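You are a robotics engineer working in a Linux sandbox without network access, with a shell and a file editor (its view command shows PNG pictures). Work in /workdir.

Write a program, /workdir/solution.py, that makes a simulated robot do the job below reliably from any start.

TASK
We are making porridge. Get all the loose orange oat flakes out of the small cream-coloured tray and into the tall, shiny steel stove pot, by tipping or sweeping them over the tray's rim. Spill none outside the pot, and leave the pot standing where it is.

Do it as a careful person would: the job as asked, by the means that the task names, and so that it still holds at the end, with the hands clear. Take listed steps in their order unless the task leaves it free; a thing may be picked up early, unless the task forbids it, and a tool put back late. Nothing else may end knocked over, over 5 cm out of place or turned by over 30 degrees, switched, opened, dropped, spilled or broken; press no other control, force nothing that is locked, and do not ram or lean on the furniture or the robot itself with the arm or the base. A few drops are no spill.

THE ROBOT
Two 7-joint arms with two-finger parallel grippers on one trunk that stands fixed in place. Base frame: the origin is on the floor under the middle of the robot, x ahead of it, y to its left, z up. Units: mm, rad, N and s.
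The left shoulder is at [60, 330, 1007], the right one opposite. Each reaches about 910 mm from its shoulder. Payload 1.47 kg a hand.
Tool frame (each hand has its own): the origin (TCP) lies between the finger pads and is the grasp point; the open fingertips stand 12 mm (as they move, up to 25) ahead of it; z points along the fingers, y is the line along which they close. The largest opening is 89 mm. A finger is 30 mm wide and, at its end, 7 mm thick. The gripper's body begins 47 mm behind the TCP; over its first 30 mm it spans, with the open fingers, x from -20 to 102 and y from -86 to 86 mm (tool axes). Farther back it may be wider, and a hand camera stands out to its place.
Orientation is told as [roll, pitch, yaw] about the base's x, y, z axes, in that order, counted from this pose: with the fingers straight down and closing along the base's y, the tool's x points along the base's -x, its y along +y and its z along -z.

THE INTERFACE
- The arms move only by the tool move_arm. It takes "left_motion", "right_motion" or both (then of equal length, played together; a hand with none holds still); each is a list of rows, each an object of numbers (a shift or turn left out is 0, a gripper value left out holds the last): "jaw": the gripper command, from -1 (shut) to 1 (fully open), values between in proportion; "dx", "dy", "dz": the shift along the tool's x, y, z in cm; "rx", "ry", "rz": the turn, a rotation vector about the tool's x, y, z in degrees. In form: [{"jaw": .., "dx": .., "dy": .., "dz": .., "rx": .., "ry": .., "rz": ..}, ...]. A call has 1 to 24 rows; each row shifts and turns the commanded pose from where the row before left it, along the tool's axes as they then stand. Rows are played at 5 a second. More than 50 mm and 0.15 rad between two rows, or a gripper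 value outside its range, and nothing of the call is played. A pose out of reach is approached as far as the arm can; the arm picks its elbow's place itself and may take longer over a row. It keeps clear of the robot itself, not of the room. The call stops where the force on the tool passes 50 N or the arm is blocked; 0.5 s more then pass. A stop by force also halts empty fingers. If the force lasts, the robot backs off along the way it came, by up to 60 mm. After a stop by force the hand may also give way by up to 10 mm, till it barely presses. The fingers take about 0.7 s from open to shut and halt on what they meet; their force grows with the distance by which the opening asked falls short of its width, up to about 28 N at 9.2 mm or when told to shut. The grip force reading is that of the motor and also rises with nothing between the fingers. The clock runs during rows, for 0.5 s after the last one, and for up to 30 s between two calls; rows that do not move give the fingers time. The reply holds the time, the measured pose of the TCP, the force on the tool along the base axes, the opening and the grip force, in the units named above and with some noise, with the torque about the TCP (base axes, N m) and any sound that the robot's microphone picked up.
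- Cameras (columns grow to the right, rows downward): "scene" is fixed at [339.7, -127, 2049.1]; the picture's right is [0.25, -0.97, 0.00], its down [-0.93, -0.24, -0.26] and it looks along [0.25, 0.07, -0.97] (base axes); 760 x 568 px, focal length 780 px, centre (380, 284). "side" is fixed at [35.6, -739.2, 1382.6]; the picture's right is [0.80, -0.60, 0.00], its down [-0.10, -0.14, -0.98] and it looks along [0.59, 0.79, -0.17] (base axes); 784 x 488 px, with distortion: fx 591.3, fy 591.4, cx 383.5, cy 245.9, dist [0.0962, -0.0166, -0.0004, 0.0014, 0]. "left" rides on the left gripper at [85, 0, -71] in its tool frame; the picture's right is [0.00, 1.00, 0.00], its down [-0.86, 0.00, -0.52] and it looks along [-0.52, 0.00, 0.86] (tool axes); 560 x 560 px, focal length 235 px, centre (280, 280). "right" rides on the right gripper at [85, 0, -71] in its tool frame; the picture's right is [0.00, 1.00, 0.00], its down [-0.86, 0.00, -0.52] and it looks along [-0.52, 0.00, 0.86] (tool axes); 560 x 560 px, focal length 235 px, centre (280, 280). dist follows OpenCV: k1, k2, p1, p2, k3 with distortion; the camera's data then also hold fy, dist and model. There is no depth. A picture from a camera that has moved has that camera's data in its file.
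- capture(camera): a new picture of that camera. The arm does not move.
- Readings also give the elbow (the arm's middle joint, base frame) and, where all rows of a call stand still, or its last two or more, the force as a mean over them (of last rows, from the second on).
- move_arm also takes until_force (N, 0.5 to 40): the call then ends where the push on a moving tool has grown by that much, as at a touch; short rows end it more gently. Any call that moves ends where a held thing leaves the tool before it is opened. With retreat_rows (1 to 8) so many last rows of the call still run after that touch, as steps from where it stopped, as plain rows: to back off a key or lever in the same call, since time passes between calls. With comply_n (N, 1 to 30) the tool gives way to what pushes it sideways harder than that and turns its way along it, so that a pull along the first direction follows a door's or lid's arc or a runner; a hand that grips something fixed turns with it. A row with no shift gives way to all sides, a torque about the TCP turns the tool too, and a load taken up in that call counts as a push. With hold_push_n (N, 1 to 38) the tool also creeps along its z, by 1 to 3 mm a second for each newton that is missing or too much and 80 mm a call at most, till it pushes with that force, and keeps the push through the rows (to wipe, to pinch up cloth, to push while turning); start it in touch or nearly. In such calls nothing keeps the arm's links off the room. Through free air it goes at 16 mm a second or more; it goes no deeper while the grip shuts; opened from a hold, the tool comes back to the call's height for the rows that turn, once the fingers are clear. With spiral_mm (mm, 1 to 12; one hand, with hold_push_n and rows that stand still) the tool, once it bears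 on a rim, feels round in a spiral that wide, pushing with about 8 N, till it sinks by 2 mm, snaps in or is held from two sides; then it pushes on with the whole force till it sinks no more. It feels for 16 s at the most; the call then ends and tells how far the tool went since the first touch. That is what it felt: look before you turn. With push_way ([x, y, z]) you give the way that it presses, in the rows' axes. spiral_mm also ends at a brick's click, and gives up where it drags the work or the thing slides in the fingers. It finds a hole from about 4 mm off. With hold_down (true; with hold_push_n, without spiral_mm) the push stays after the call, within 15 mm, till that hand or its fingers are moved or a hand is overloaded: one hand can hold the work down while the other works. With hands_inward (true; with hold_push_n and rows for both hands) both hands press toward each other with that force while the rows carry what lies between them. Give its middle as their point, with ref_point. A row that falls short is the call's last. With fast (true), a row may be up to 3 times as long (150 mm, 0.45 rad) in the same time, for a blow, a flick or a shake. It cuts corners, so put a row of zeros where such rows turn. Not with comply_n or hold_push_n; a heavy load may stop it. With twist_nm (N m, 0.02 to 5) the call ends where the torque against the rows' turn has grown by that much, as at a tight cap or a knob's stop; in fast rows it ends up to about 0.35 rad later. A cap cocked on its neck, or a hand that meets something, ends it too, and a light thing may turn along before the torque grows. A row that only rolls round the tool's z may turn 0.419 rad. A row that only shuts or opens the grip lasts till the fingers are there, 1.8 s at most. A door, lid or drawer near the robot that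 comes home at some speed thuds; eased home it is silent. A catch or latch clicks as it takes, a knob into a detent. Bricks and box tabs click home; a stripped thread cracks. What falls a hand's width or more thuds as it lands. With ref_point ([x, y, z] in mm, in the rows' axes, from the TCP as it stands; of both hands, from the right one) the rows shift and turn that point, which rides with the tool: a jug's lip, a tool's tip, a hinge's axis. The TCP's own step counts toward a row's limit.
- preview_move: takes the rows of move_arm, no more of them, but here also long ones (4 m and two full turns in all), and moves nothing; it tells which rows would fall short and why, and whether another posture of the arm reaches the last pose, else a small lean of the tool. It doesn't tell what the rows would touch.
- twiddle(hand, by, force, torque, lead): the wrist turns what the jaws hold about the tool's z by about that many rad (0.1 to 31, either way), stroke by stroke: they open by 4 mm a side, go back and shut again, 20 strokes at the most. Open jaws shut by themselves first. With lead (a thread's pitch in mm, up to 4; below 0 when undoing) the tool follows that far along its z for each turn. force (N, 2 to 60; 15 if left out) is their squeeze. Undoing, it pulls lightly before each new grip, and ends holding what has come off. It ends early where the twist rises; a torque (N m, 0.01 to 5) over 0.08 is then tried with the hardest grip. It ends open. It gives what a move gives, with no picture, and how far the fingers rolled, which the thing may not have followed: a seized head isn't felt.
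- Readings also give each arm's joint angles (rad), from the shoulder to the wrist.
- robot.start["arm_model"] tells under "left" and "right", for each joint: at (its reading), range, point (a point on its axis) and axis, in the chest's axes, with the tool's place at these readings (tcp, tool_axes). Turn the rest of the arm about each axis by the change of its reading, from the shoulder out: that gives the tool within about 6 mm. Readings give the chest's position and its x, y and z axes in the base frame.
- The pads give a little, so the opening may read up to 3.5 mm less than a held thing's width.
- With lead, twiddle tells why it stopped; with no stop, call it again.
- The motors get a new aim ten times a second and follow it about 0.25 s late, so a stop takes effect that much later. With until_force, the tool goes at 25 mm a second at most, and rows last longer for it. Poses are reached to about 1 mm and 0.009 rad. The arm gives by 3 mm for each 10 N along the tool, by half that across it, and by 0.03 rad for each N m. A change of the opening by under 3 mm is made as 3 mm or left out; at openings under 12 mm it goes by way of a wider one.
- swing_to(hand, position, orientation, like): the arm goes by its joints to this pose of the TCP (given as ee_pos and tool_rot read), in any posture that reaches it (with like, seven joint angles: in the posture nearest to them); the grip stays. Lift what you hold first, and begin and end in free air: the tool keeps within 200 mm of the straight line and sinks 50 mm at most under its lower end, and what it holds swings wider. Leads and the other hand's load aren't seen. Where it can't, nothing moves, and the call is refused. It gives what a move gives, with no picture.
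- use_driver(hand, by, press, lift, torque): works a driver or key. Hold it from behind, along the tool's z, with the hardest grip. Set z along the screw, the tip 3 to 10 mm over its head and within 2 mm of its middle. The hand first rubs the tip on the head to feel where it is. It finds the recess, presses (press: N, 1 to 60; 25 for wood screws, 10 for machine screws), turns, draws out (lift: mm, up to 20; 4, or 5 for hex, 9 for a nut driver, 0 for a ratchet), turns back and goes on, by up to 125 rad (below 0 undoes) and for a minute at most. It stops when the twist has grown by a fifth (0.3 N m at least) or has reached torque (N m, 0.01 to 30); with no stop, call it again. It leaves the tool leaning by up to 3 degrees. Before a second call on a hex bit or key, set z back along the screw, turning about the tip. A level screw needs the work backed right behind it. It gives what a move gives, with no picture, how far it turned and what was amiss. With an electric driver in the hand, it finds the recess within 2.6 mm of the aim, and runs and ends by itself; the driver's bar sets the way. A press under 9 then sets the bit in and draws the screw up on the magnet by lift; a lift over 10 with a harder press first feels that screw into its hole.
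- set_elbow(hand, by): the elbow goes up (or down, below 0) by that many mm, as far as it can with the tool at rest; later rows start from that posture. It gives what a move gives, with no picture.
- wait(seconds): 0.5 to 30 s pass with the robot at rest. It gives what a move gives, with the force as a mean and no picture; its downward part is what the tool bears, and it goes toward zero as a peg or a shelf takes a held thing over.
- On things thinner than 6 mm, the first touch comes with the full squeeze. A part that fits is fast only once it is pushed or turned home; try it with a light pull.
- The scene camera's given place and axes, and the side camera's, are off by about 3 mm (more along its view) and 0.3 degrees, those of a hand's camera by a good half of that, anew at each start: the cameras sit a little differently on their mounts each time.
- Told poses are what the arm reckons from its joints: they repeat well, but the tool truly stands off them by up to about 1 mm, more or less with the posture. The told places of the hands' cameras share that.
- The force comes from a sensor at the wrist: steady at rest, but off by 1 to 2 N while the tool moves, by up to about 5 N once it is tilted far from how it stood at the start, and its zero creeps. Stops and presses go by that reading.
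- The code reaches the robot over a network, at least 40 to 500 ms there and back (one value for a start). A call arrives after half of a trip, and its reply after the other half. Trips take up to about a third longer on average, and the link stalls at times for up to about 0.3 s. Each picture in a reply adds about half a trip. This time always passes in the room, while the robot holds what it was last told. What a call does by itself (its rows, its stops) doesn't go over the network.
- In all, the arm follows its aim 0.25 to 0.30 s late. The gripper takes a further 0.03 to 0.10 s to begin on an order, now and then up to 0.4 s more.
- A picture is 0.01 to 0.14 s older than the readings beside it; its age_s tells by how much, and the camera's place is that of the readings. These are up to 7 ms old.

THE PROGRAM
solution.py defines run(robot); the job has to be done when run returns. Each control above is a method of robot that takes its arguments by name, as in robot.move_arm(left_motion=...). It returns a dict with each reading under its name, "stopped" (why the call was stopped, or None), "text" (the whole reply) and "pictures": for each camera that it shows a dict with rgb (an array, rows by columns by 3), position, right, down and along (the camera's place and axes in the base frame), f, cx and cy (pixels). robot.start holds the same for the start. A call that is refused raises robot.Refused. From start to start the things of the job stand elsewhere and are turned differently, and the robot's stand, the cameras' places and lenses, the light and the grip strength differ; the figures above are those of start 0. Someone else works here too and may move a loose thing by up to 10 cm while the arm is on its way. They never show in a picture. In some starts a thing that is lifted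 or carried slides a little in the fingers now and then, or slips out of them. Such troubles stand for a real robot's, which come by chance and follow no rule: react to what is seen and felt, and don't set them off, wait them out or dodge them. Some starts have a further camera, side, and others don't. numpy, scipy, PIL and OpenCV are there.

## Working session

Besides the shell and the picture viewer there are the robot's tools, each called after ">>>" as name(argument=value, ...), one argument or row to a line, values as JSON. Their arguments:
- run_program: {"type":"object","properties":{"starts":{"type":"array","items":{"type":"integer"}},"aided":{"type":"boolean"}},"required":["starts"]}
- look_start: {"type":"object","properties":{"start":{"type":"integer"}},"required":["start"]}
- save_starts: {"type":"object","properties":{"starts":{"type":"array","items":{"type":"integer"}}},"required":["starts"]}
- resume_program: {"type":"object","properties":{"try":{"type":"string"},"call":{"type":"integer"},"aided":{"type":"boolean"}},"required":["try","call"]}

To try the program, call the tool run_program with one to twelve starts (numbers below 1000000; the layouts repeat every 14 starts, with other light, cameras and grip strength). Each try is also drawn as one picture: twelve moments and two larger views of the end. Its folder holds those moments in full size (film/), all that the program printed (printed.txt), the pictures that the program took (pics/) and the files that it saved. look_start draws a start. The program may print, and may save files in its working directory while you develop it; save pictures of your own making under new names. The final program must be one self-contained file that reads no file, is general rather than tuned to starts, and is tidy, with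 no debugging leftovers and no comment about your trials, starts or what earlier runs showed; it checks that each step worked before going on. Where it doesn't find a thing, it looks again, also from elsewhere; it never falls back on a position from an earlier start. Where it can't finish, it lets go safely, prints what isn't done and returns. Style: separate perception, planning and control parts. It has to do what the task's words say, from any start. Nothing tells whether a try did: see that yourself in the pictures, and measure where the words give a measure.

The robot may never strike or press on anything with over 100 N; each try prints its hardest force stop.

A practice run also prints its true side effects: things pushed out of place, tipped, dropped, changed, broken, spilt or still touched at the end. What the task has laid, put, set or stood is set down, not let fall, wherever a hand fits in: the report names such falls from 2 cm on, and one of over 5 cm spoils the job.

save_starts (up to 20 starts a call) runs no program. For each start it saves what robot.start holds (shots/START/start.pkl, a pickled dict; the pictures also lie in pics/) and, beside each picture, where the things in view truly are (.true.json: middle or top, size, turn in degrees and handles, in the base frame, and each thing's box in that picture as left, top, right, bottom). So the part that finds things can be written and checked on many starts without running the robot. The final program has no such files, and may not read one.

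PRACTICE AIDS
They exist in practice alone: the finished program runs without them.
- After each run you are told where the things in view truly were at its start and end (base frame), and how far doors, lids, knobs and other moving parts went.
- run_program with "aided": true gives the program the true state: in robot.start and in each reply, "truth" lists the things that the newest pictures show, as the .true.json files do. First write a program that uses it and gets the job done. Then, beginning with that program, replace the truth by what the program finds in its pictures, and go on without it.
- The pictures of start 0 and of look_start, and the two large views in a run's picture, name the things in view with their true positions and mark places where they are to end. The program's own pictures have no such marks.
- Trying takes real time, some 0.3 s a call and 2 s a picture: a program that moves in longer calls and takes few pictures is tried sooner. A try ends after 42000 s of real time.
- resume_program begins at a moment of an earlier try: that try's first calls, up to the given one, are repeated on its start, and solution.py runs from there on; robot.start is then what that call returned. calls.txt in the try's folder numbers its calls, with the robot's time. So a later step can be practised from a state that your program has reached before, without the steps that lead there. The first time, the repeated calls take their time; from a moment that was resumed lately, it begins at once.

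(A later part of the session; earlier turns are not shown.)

View /workdir/v.png

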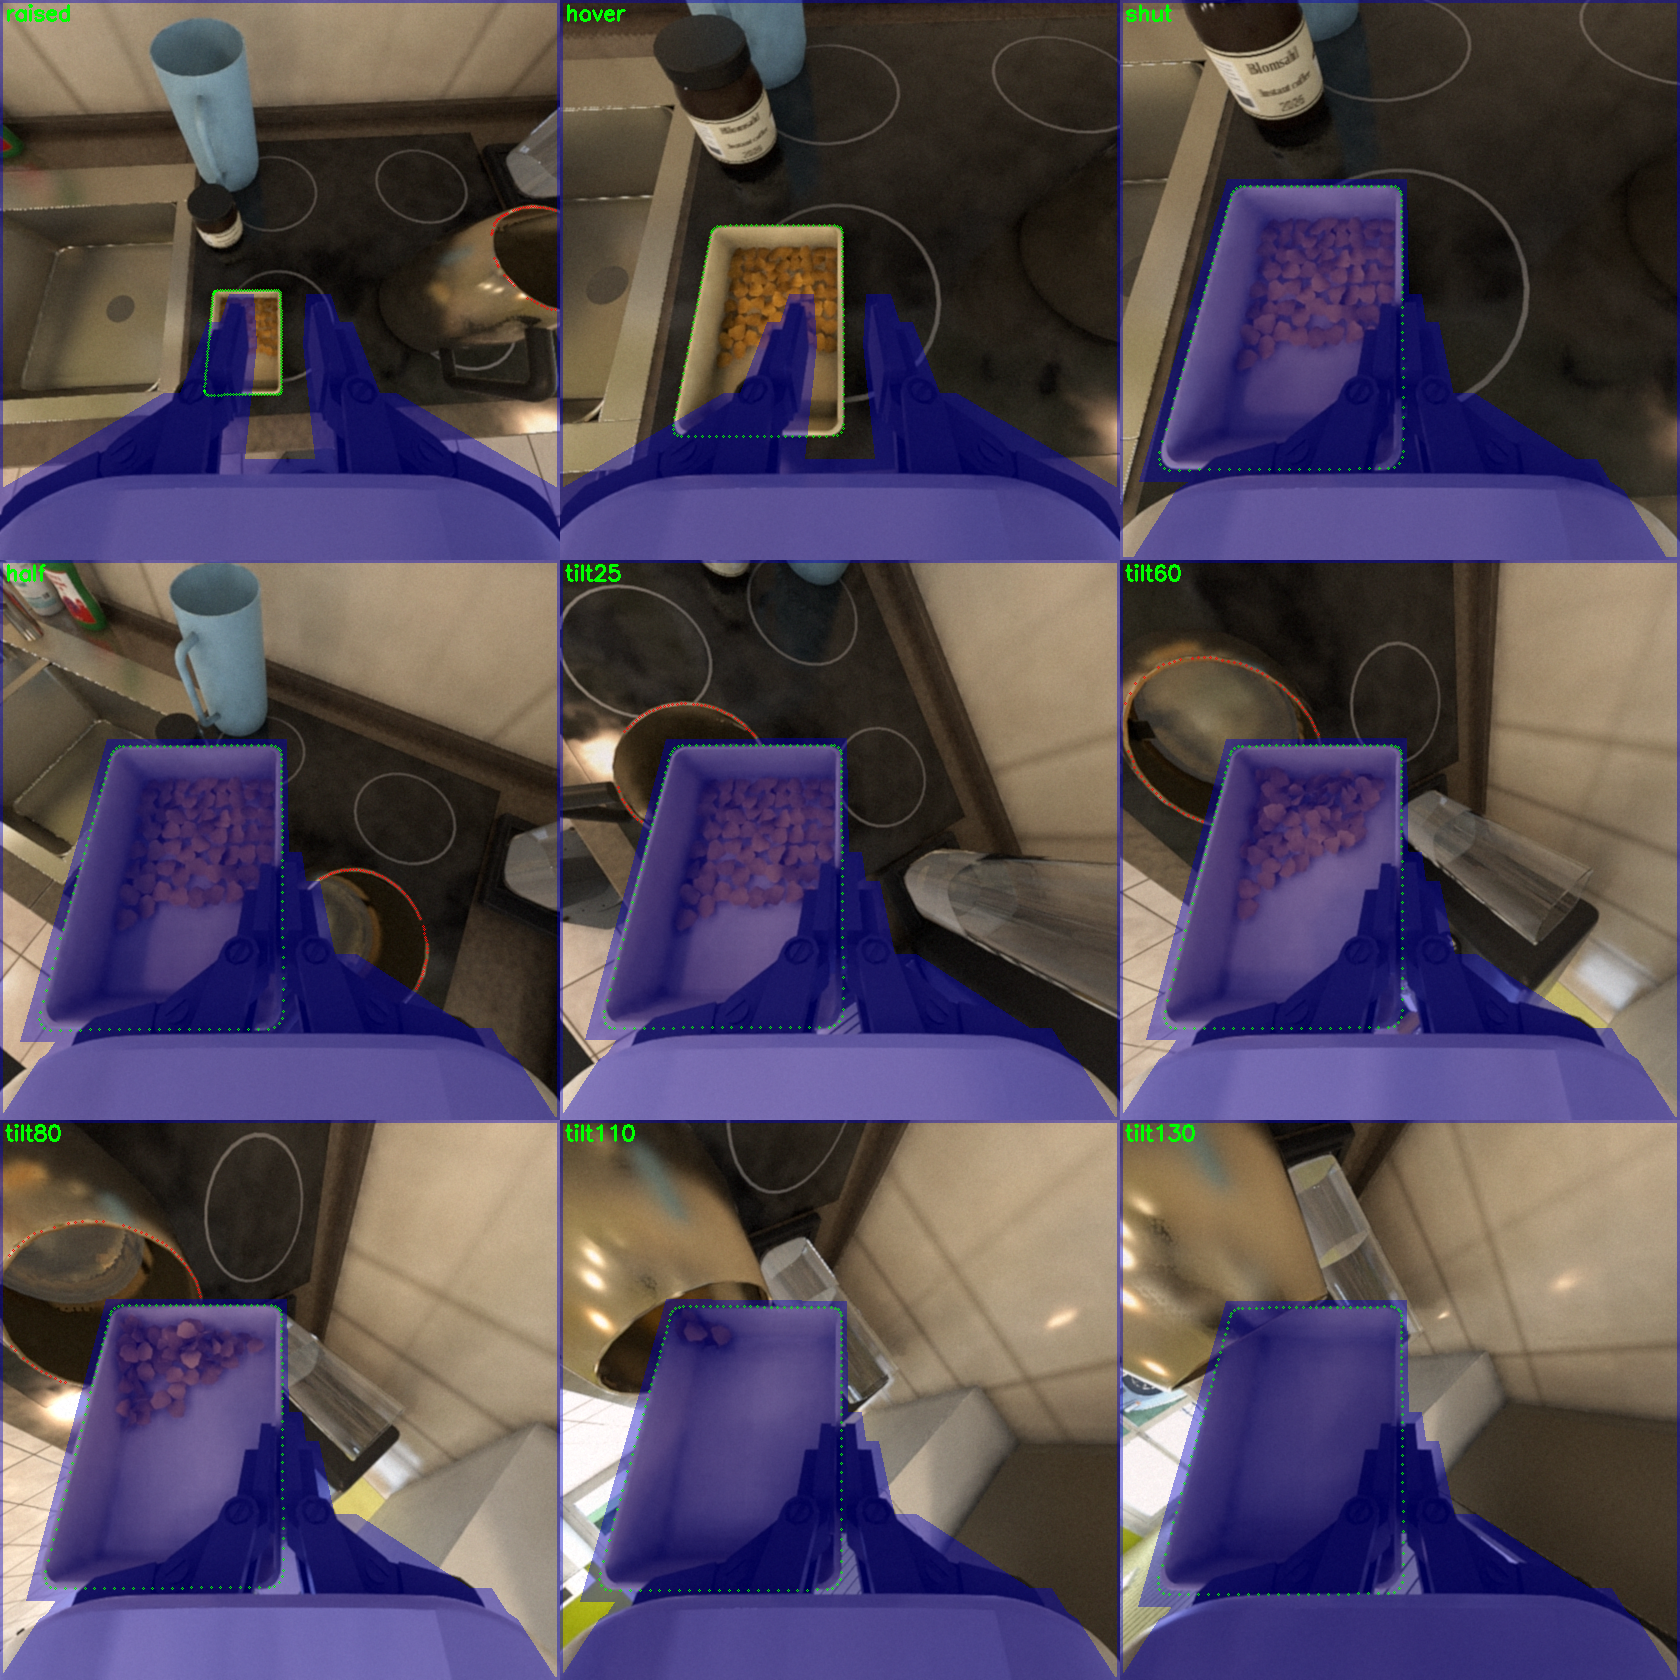

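```bash
cd /workdir; ls -la . parts; wc -l parts/*; cat parts/0_head.py parts/1_perc.py
```

```text
.:
total 18196
drwxr-xr-x  7 agent agent    4096 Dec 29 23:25 .
drwxr-xr-x 22 root  root     4096 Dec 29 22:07 ..
-rw-r--r--  1 agent agent     897 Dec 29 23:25 dev.py
-rw-r--r--  1 agent agent    3572 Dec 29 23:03 exp1.py
-rw-r--r--  1 agent agent    1120 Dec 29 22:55 geo.py
drwxr-xr-x  2 agent agent    4096 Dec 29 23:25 parts
drwxr-xr-x  2 agent agent    4096 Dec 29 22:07 pics
drwxr-xr-x  5 agent agent    4096 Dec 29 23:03 runs
-rw-r--r--  1 agent agent 4000279 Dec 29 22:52 sheet0.png
-rw-r--r--  1 agent agent 3816326 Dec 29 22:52 sheet1.png
-rw-r--r--  1 agent agent 3881762 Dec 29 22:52 sheet2.png
drwxr-xr-x 42 agent agent    4096 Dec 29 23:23 shots
-rw-r--r--  1 agent agent   23560 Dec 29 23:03 solution.py
drwxr-xr-x  3 agent agent    4096 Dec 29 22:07 start0
-rw-r--r--  1 agent agent     819 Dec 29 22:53 t1.py
-rw-r--r--  1 agent agent     735 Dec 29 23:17 t10.py
-rw-r--r--  1 agent agent    2714 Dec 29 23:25 t11.py
-rw-r--r--  1 agent agent     594 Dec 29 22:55 t2.py
-rw-r--r--  1 agent agent    1492 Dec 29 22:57 t3.py
-rw-r--r--  1 agent agent     847 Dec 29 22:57 t4.py
-rw-r--r--  1 agent agent     940 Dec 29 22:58 t5.py
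-rw-r--r--  1 agent agent    1530 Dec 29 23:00 t6.py
-rw-r--r--  1 agent agent     983 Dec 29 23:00 t7.py
-rw-r--r--  1 agent agent     731 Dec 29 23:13 t8.py
-rw-r--r--  1 agent agent    1724 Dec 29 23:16 t9.py
-rw-r--r--  1 agent agent    1000 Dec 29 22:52 tools_sheet.py
-rw-r--r--  1 agent agent 3987974 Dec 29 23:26 v.png
-rw-r--r--  1 agent agent 2822425 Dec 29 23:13 v2.png

parts:
total 48
drwxr-xr-x 2 agent agent  4096 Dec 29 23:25 .
drwxr-xr-x 7 agent agent  4096 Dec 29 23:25 ..
-rw-r--r-- 1 agent agent  3555 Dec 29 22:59 0_head.py
-rw-r--r-- 1 agent agent  7539 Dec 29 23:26 1_perc.py
-rw-r--r-- 1 agent agent  7972 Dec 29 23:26 1b_fit.py
-rw-r--r-- 1 agent agent  2617 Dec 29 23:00 2_kin.py
-rw-r--r-- 1 agent agent 10896 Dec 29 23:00 3_plan.py
-rw-r--r-- 1 agent agent  2920 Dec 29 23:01 4_ctl.py
   98 parts/0_head.py
  154 parts/1_perc.py
  155 parts/1b_fit.py
   50 parts/2_kin.py
  233 parts/3_plan.py
   79 parts/4_ctl.py
  769 total
"""Tip the oat flakes from the cream tray into the steel pot.

One hand pinches a wall of the tray, carries it to the pot, rolls a corner of it
into the pot's mouth until it is empty, and sets it back where it stood.
Poses are 4x4 matrices in the base frame; lengths are in mm and angles in rad.
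"""
from dataclasses import dataclass, replace
from itertools import product

import cv2
import numpy as np
from scipy import ndimage, optimize
from scipy.spatial.transform import Rotation

# ======================================================================================
# What is known of the things, and geometry
# ======================================================================================

HANDS = ("left", "right")
WORKTOP_Z = 904.0

# The tray's frame lies in the middle of its rim, x along its length and z upward.
TRAY_HALF = np.array([70.0, 50.0])
TRAY_HEIGHT = 35.0
TRAY_WALL = 3.5
TRAY_CORNER = 6.0

# The pot is told by the middle of its mouth.
POT_HEIGHT = 190.0
POT_MOUTH = 49.0
POT_BELLY = 73.0
POT_HANDLE = 125.0

UP = np.array([0.0, 0.0, 1.0])


def pose(rotation=None, position=(0.0, 0.0, 0.0)):
    """The pose, or the stack of poses, with these rotations and positions."""
    rotation = np.eye(3) if rotation is None else np.asarray(rotation)
    position = np.asarray(position, float)
    out = np.zeros(np.broadcast_shapes(rotation.shape[:-2], position.shape[:-1]) + (4, 4))
    out[..., :3, :3], out[..., :3, 3], out[..., 3, 3] = rotation, position, 1.0
    return out


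def turn(axis, angle):
    """The rotation matrices about one unit axis by any array of angles."""
    x, y, z = axis
    cross = np.array([[0.0, -z, y], [z, 0.0, -x], [-y, x, 0.0]])
    angle = np.asarray(angle, float)[..., None, None]
    return np.eye(3) + np.sin(angle) * cross + (1.0 - np.cos(angle)) * (cross @ cross)


def carry(frame, points):
    """Points (n, 3) given in a frame, or in each of a stack of frames, as the parent has them."""
    return np.asarray(points) @ np.swapaxes(frame[..., :3, :3], -1, -2) + frame[..., None, :3, 3]


def shifted(frame, shift):
    return pose(frame[..., :3, :3], frame[..., :3, 3] + shift)


def rotvec(matrix):
    return Rotation.from_matrix(matrix).as_rotvec()


def gap(a, b):
    """The distance and the angle between two poses."""
    return np.linalg.norm(a[:3, 3] - b[:3, 3]), np.linalg.norm(rotvec(a[:3, :3].T @ b[:3, :3]))


def heading_of(frame):
    return np.arctan2(frame[..., 1, 0], frame[..., 0, 0])


def wrap(angle):
    return (angle + np.pi) % (2.0 * np.pi) - np.pi


def tray_outline(inset=0.0, spacing=4.0, z=0.0):
    """Points round the tray, so far inside its outer face, and their outward normals."""
    points, normals = [], []
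    straight = TRAY_HALF - TRAY_CORNER
    for quarter, signs in enumerate([(1, 1), (-1, 1), (-1, -1), (1, -1)]):
        centre = straight * signs
        for angle in (quarter + np.array([0.25, 0.5, 0.75])) * np.pi / 2.0:
            points.append(centre)
            normals.append([np.cos(angle), np.sin(angle)])
        normal = np.round([np.cos((quarter + 1) * np.pi / 2.0), np.sin((quarter + 1) * np.pi / 2.0)])
        length = 2.0 * straight[quarter % 2]
        for along in np.linspace(0.0, length, int(length / spacing) + 1):
            points.append(centre + along * np.array([-normal[1], normal[0]]))
            normals.append(normal)
    normals = np.array(normals)
    points = np.array(points) + normals * (TRAY_CORNER - inset)
    return np.c_[points, np.full(len(points), z)], np.c_[normals, np.zeros(len(points))]


# ======================================================================================
# Perception
# ======================================================================================

# The part of the worktop that is searched: x and y of the cells of a view from above.
CELL = 2.0
GRID_X = np.arange(380.0, 1160.0, CELL)
GRID_Y = np.arange(-560.0, 520.0, CELL)

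# The hob's cooking rings, counted from the middle of its front edge.
RING_RADIUS = 86.0
RING_CENTRES = np.array([(130.0, 146.0), (130.0, -146.0), (380.0, 146.0), (380.0, -146.0)])


def box_corners(x, y, z):
    return np.array(list(product(x, y, z)), float)


def hand_shapes(opening):
    """Convex parts of the hand that its own camera sees, in the tool's frame."""
    shapes = [box_corners((-25, 29), (-40, 40), (-62, -49))]
    for side in (-1.0, 1.0):
        face = side * opening / 2.0
        shapes.append(box_corners((-18, 17), (face - 2.5 * side, face + 9.5 * side), (-30, 27)))
        shapes.append(box_corners((-18, 17), (face - 2.5 * side, face + 15.0 * side), (-36, 6)))
        shapes.append(np.vstack([box_corners((-10, 10), (face, face + 24.0 * side), (-45, -22)),
                                 box_corners((-10, 10), (face + 5.0 * side, face + 54.0 * side), (-62, -48))]))
    return shapes


class View:
    """A picture with the geometry of its camera, and which of its pixels show the room."""

    def __init__(self, picture):
        self.frame = pose(np.c_[picture["right"], picture["down"], picture["along"]], picture["position"])
        self.focal = np.array([picture["f"], picture.get("fy", picture["f"])])
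        self.centre = np.array([picture["cx"], picture["cy"]]) - 0.5
        self.distortion = picture.get("dist")
        self.colour = cv2.GaussianBlur(picture["rgb"].astype(np.float32), (0, 0), 0.7) + 15.0
        self.shade = np.log(self.colour).mean(2)
        self.free = np.zeros(self.shade.shape, np.float32)
        self.free[3:-3, 3:-3] = 1.0
        self.tool = None

    def project(self, points):
        local = (points - self.frame[:3, 3]) @ self.frame[:3, :3]
        flat = np.clip(local[..., :2] / np.maximum(local[..., 2:], 1.0), -20.0, 20.0)
        if self.distortion is not None:
            square = np.minimum((flat ** 2).sum(-1, keepdims=True), 2.0)
            flat = flat * (1.0 + self.distortion[0] * square + self.distortion[1] * square ** 2)
        return flat * self.focal + self.centre

    def hide(self, points):
        """Leave out the pixels that a convex thing with these corners covers."""
        cv2.fillConvexPoly(self.free, cv2.convexHull(self.project(points).round().astype(np.int32)), 0.0)

    @staticmethod
    def sample(image, pixels):
        flat = pixels.reshape(-1, 2).astype(np.float32)
        padded = np.pad(flat, ((0, -len(flat) % 1024), (0, 0))).reshape(-1, 1024, 2)
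        values = cv2.remap(image, padded, None, cv2.INTER_LINEAR)
        return values.reshape(-1, *image.shape[2:])[:len(flat)].reshape(pixels.shape[:-1] + image.shape[2:])

    def sees(self, pixels):
        return self.sample(self.free, pixels) > 0.99

    def from_above(self, z):
        """The shade of the level plane at this height on the search grid, and where it is seen."""
        x, y = np.meshgrid(GRID_X, GRID_Y, indexing="ij")
        pixels = self.project(np.stack([x, y, np.full(x.shape, z)], -1))
        return self.sample(self.shade, pixels), self.sees(pixels)


def moved(image, cells):
    """The image read so many cells (down, right) further on."""
    shift = np.array([[1.0, 0.0, -cells[1]], [0.0, 1.0, -cells[0]]])
    return cv2.warpAffine(image, shift, image.shape[::-1])


def ring_votes(view, z, radius, width):
    """For each cell, how much of a thin bright ring round it is seen at this height, from 0 to 1."""
    shade, seen = view.from_above(z)
    seen = cv2.erode(seen.astype(np.float32), np.ones((5, 5)))
    votes = np.zeros_like(shade)
    angles = np.linspace(0.0, np.pi, 24, endpoint=False)
    for angle in angles:
        out = np.array([np.cos(angle), np.sin(angle)])
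        along = np.array([-out[1], out[0]])
        line = sum(moved(shade, along * step) for step in (-1.5, 0.0, 1.5)) / 3.0
        inner, outer = line - moved(line, -out * width / CELL), line - moved(line, out * width / CELL)
        ridge = np.maximum(np.minimum(inner, outer) + 0.15 * (inner + outer) - 0.015, 0.0)
        ridge = ridge / (ridge + 0.08) * seen
        votes += moved(ridge, out * radius / CELL) + moved(ridge, -out * radius / CELL)
    return votes / (2.0 * len(angles))


def peak(scores):
    """The x and y of the best cell, and its score."""
    i, j = np.unravel_index(np.argmax(scores), scores.shape)
    return np.array([GRID_X[i], GRID_Y[j]]), float(scores[i, j])


def find_hob(views):
    """The middle of the hob's front edge, from its rings, or None."""
    total = 0.0
    for view in views:
        votes = ring_votes(view, WORKTOP_Z, RING_RADIUS, 5.0)
        total = total + ndimage.maximum_filter(sum(moved(votes, centre / CELL) for centre in RING_CENTRES), 4)
    place, score = peak(cv2.GaussianBlur(total, (0, 0), 1.5))
    DEBUG.update(hob=score)
    return np.r_[place, WORKTOP_Z] if score > 1.0 else None


def find_pot(view, allowed):
    """The middle of the pot's mouth, to a cell's width, or None; allowed marks the cells where it may be."""
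    votes = ring_votes(view, WORKTOP_Z + POT_HEIGHT, POT_MOUTH, 3.5)
    place, score = peak(np.where(allowed, votes - cv2.GaussianBlur(votes, (0, 0), 8.0), 0.0))
    x, y = np.meshgrid(GRID_X, GRID_Y, indexing="ij")
    DEBUG.update(pot=score, pot2=peak(np.where(allowed & (np.hypot(x-place[0],y-place[1])>25), votes - cv2.GaussianBlur(votes, (0, 0), 8.0), 0.0))[1])
    return np.r_[place, WORKTOP_Z + POT_HEIGHT] if score > 0.1 else None


def standing_tray(x, y, heading):
    return pose(turn(UP, heading), np.stack(np.broadcast_arrays(x, y, WORKTOP_Z + TRAY_HEIGHT), -1))


def find_tray(view, allowed):
    """The pose of the tray where it stands on the worktop, to a cell's width, or None."""
    shade, seen = view.from_above(WORKTOP_Z + TRAY_HEIGHT)
    seen = cv2.erode(seen.astype(np.float32), np.ones((5, 5)))
    headings = np.radians(np.arange(0.0, 180.0, 3.0))
    half = TRAY_HALF - TRAY_WALL / 2.0
    sides = []
    for heading in headings:
        out = np.array([np.cos(heading), np.sin(heading)])
        ridge = 2.0 * shade - moved(shade, out * 4.0 / CELL) - moved(shade, -out * 4.0 / CELL)
        ridge = np.clip(ridge, -0.3, 0.6) * seen
        along = np.array([-out[1], out[0]]) / CELL
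        stretch = sum(moved(ridge, along * step) for step in (-8.0, -4.0, 0.0, 4.0, 8.0)) / 5.0
        sides.append([np.sqrt(np.maximum(sum(moved(stretch, along * step) for step in steps) / len(steps), 0.0))
                      for steps in ((-30.0, -10.0, 10.0, 30.0), (-50.0, -30.0, -10.0, 10.0, 30.0, 50.0))])
    best = (0.0, None)
    for k, heading in enumerate(headings):
        length = np.array([np.cos(heading), np.sin(heading)]) / CELL
        width = np.array([-length[1], length[0]])
        ends, flanks = sides[k][0], sides[(k + len(headings) // 2) % len(headings)][1]
        four = [moved(ends, s * half[0] * length) for s in (-1, 1)] + [moved(flanks, s * half[1] * width) for s in (-1, 1)]
        place, score = peak(np.where(allowed, (sum(four) - np.maximum.reduce(four)) / 3.0, 0.0))
        if score > best[0]:
            best = (score, standing_tray(*place, heading))
    DEBUG.update(tray=best[0])
    return best[1] if best[0] > 0.3 else None
```

```bash
cd /workdir; cat parts/1b_fit.py parts/2_kin.py
```

```text
def nudged(frame, change):
    """The frame, or a stack of them, shifted and turned by (shift, rotation vector) in its own axes."""
    change = np.asarray(change, float)
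    return frame @ pose(Rotation.from_rotvec(change[..., 3:]).as_matrix(), change[..., :3])


def tray_silhouette(view, tray):
    """The edge of the tray as this camera sees it: points in the tray's frame and outward normals."""
    points, normals = tray_outline()
    eye = carry(np.linalg.inv(tray), [view.frame[:3, 3]])[0]
    points[((eye - points) * normals).sum(1) > 0.0, 2] = -TRAY_HEIGHT
    return points, normals


def across(view, points, normals):
    """The pixels of these points and the unit steps in the picture that cross their outline outward."""
    pixels = view.project(points)
    tangent = view.project(points + np.cross(*normals)) - pixels
    step = tangent[..., ::-1] * (1.0, -1.0)
    step *= np.sign(((view.project(points + normals[1]) - pixels) * step).sum(-1, keepdims=True))
    return pixels, step / np.maximum(np.linalg.norm(step, axis=-1, keepdims=True), 1e-9)


def tray_colour(view, tray):
    """The colour of the tray's walls in this picture."""
    pixels = view.project(carry(tray, tray_outline(TRAY_WALL, z=-8.0)[0]))
    colours = view.sample(view.colour, pixels)[view.sees(pixels)]
    if len(colours) < 4:
        return np.full(3, 128.0)
    return np.median(colours[colours[:, 1] >= np.median(colours[:, 1])], axis=0)


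def edge_strength(view, pixels, steps, reach, cream):
    """How sharply the colour changes across these pixels, where it leads away from the tray's."""
    inner, outer = (view.sample(view.colour, pixels + side * reach * steps) / cream.astype(np.float32) for side in (-1, 1))
    leaving = np.linalg.norm(outer - 1.0, axis=-1) - np.linalg.norm(inner - 1.0, axis=-1)
    return np.linalg.norm(outer - inner, axis=-1) * np.clip(1.0 + 8.0 * leaving, 0.0, 1.0)


def best_offsets(response):
    """Where each row of a response peaks, counted from its middle, and how high."""
    middle = response.shape[1] // 2
    rows = np.arange(len(response))
    at = np.argmax(response[:, 1:-1] * (1.0 - 0.25 * np.linspace(-1.0, 1.0, 2 * middle - 1) ** 2), 1) + 1
    before, top, after = response[rows, at - 1], response[rows, at], response[rows, at + 1]
    fine = np.clip(0.5 * (after - before) / np.maximum(2.0 * top - before - after, 1e-6), -0.5, 0.5)
    return at - middle + fine, np.where((top >= before) & (top >= after), top, 0.0)


def search_tray(view, candidates):
    """Of a stack of poses, the one whose outline lies best on the edges in the picture."""
    middle = candidates[len(candidates) // 2]
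    points, normals = (part[::2] for part in tray_silhouette(view, middle))
    _, steps = across(view, carry(middle, points), (middle[:3, 2], normals @ middle[:3, :3].T))
    pixels = view.project(carry(candidates, points))
    seen = view.sees(pixels)
    strength = edge_strength(view, pixels, steps, 2.0, tray_colour(view, middle))
    return candidates[np.argmax((strength / (strength + 0.3) * seen).sum(1) / (seen.sum(1) + 8.0))]


def fit_tray(view, guess, pivot, spread):
    """Fit the tray's outline; spread is how far it may shift along and turn about the pivot's axes.

    Gives the pose and the share of the outline in view that lies on an edge.
    """
    points, normals = tray_silhouette(view, guess)
    about = np.linalg.inv(pivot) @ guess
    cream = tray_colour(view, guess)
    change, support = np.zeros(6), 0.0
    for reach in (9, 5, 3):
        tray = nudged(pivot, change) @ about
        pixels, steps = across(view, carry(tray, points), (tray[:3, 2], normals @ tray[:3, :3].T))
        line = pixels[:, None] + np.arange(-reach, reach + 1.0)[:, None] * steps[:, None]
        offsets, strength = best_offsets(edge_strength(view, line, steps[:, None], 1.0, cream))
        seen = view.sees(line).all(1)
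        if seen.sum() < 25:
            return guess, 0.0
        weight = seen * np.clip(strength / 0.25, 0.0, 1.0)

        def misses(trial):
            return ((view.project(carry(nudged(pivot, trial) @ about, points)) - pixels) * steps).sum(1) - offsets

        change = optimize.least_squares(lambda trial: np.r_[soften(misses(trial)) * weight, trial / spread],
                                        change, x_scale=spread).x
        support = ((np.abs(misses(change)) < 1.2) & (strength > 0.06))[seen].mean()
    return nudged(pivot, change) @ about, support


def soften(misses):
    """Residuals in pixels, bent so that the far ones count for little."""
    return np.sign(misses) * np.sqrt(np.log1p((misses / 0.7) ** 2))


def locate_standing_tray(view, guess):
    """The standing tray's pose near a guess that may be a centimetre off, or None."""
    shifts, turns = np.arange(-15.0, 15.1, 1.5), np.radians(np.arange(-6.0, 6.1, 1.5))
    changes = [(x, y, 0.0, 0.0, 0.0, angle) for x, y, angle in product(shifts, shifts, turns)]
    rough = search_tray(view, nudged(guess, changes))
    tray, support = fit_tray(view, rough, rough, np.array([5.0, 5.0, 3.0, 0.003, 0.003, 0.05]))
    DEBUG.update(support=support)
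    return tray if support > 0.65 else None


def locate_held_tray(view, in_hand):
    """The held tray's pose in the tool's frame, or None; it may have slid between the pads since in_hand."""
    spread = np.array([2.0, 1.0, 2.0, 0.01, 0.02, 0.01])
    tray, support = fit_tray(view, view.tool @ in_hand, view.tool, spread)
    if support < 0.8:
        shifts, turns = np.arange(-20.0, 20.1, 2.0), np.radians(np.arange(-24.0, 24.1, 1.5))
        slides = [(x, 0.0, z, 0.0, angle, 0.0) for x, z, angle in product(shifts, shifts, turns)]
        slid = fit_tray(view, search_tray(view, nudged(view.tool, slides) @ in_hand), view.tool, spread)
        tray, support = slid if slid[1] > support + 0.1 else (tray, support)
    DEBUG.update(support=support)
    return np.linalg.inv(view.tool) @ tray if support > 0.6 else None


@dataclass(frozen=True)
class RimSighting:
    """Rays from a hand's camera that meet the pot's rim."""
    frame: np.ndarray
    rays: np.ndarray

    def radii(self, pot, mount):
        """How far from the pot's axis the rays meet the level of its mouth, with the camera off by mount."""
        eye = carry(self.frame, [mount])[0] - pot
        return np.linalg.norm(eye[:2] - self.rays[:, :2] * eye[2] / self.rays[:, 2:], axis=1)


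def sight_rim(view, guess):
    """Trace the pot's rim near a guess that is a few mm off; gives the sighting and the mouth's middle, or None."""
    angles = np.linspace(0.0, 2.0 * np.pi, 120, endpoint=False)
    normals = np.c_[np.cos(angles), np.sin(angles), 0.0 * angles]
    pot, radius = np.array(guess, float), POT_MOUTH
    for reach in (9, 5, 3):
        pixels, steps = across(view, pot + radius * normals, (UP, normals))
        line = pixels[:, None] + np.arange(-reach, reach + 1.0)[:, None] * steps[:, None]
        top, inner, outer = (view.sample(view.shade, line + side * steps[:, None]) for side in (0.0, -3.0, 3.0))
        offsets, strength = best_offsets(np.minimum(top - inner, top - outer) + 0.1 * (2.0 * top - inner - outer))
        seen = view.sees(line).all(1)
        found = seen & (strength > 0.08)
        if found.sum() < 30:
            return None
        flat = (pixels + offsets[:, None] * steps - view.centre) / view.focal
        sighting = RimSighting(view.frame, (np.c_[flat, np.ones(len(flat))] @ view.frame[:3, :3].T)[found])
        fit = optimize.least_squares(
            lambda p: np.r_[soften(sighting.radii(np.r_[p[:2], pot[2]], np.zeros(3)) - p[2]), (p[2] - POT_MOUTH) / 1.0],
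            np.r_[pot[:2], radius]).x
        pot[:2], radius = fit[:2], fit[2]
    close = np.abs(sighting.radii(pot, np.zeros(3)) - radius) < 1.0
    DEBUG.update(rim=(close.sum(), seen.sum(), round(radius, 2)))
    if close.sum() < max(30, 0.55 * seen.sum()) or abs(radius - POT_MOUTH) > 3.0:
        return None
    return RimSighting(view.frame, sighting.rays[close]), pot


# ======================================================================================
# Planning
# ======================================================================================

class Arm:
    """The kinematics of one arm, for many postures at a time."""

    def __init__(self, start, hand):
        model = start["arm_model"][hand]
        chest = pose(np.array(start["chest axes"]).T, start["chest position"])
        axes = np.array(model["axis"]) @ chest[:3, :3].T
        tool_axes = Rotation.from_matrix(np.array(model["tool_axes"]).T).as_matrix()
        self.axes = axes / np.linalg.norm(axes, axis=1, keepdims=True)
        self.points = carry(chest, model["point"])
        self.tool = chest @ pose(tool_axes, model["tcp"])
        self.zero = np.array(model["at"])
        self.low, self.high = np.array(model["range"]).T
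        self.shoulder = self.points[1]

    def forward(self, q):
        """The tool's poses, and a point on each joint's axis and that axis, for postures (n, 7)."""
        rotation, shift = np.tile(np.eye(3), (len(q), 1, 1)), np.zeros((len(q), 3))
        points, axes = [], []
        for i in range(7):
            points.append(rotation @ self.points[i] + shift)
            axes.append(rotation @ self.axes[i])
            rotation = rotation @ turn(self.axes[i], q[:, i] - self.zero[i])
            shift = points[-1] - rotation @ self.points[i]
        return pose(rotation, shift) @ self.tool, np.stack(points, 1), np.stack(axes, 1)

    def follow(self, q, target, rounds=4):
        """Move postures by the least joint motion to the targets; also gives what is missed, in mm."""
        lever = 250.0
        for remaining in range(rounds, -1, -1):
            tool, points, axes = self.forward(q)
            twist = rotvec(target[..., :3, :3] @ np.swapaxes(tool[:, :3, :3], 1, 2))
            error = np.c_[(target[..., :3, 3] - tool[:, :3, 3]) / lever, twist]
            if not remaining:
                return q, np.linalg.norm(error, axis=1) * lever, points
            rows = np.concatenate([np.cross(axes, tool[:, None, :3, 3] - points) / lever, axes], 2)
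            normal = np.swapaxes(rows, 1, 2) @ rows + 0.003 * np.eye(6)
            step = (rows @ np.linalg.solve(normal, error[..., None]))[..., 0]
            step /= np.maximum(1.0, np.abs(step).max(1, keepdims=True) / 0.5)
            q = np.clip(q + step, self.low, self.high)

    def slack(self, q):
        """How far the nearest joint is from its limit, a stretched elbow counting as one."""
        return np.minimum(np.minimum(q - self.low, self.high - q).min(1), q[:, 3] - 0.55)
```

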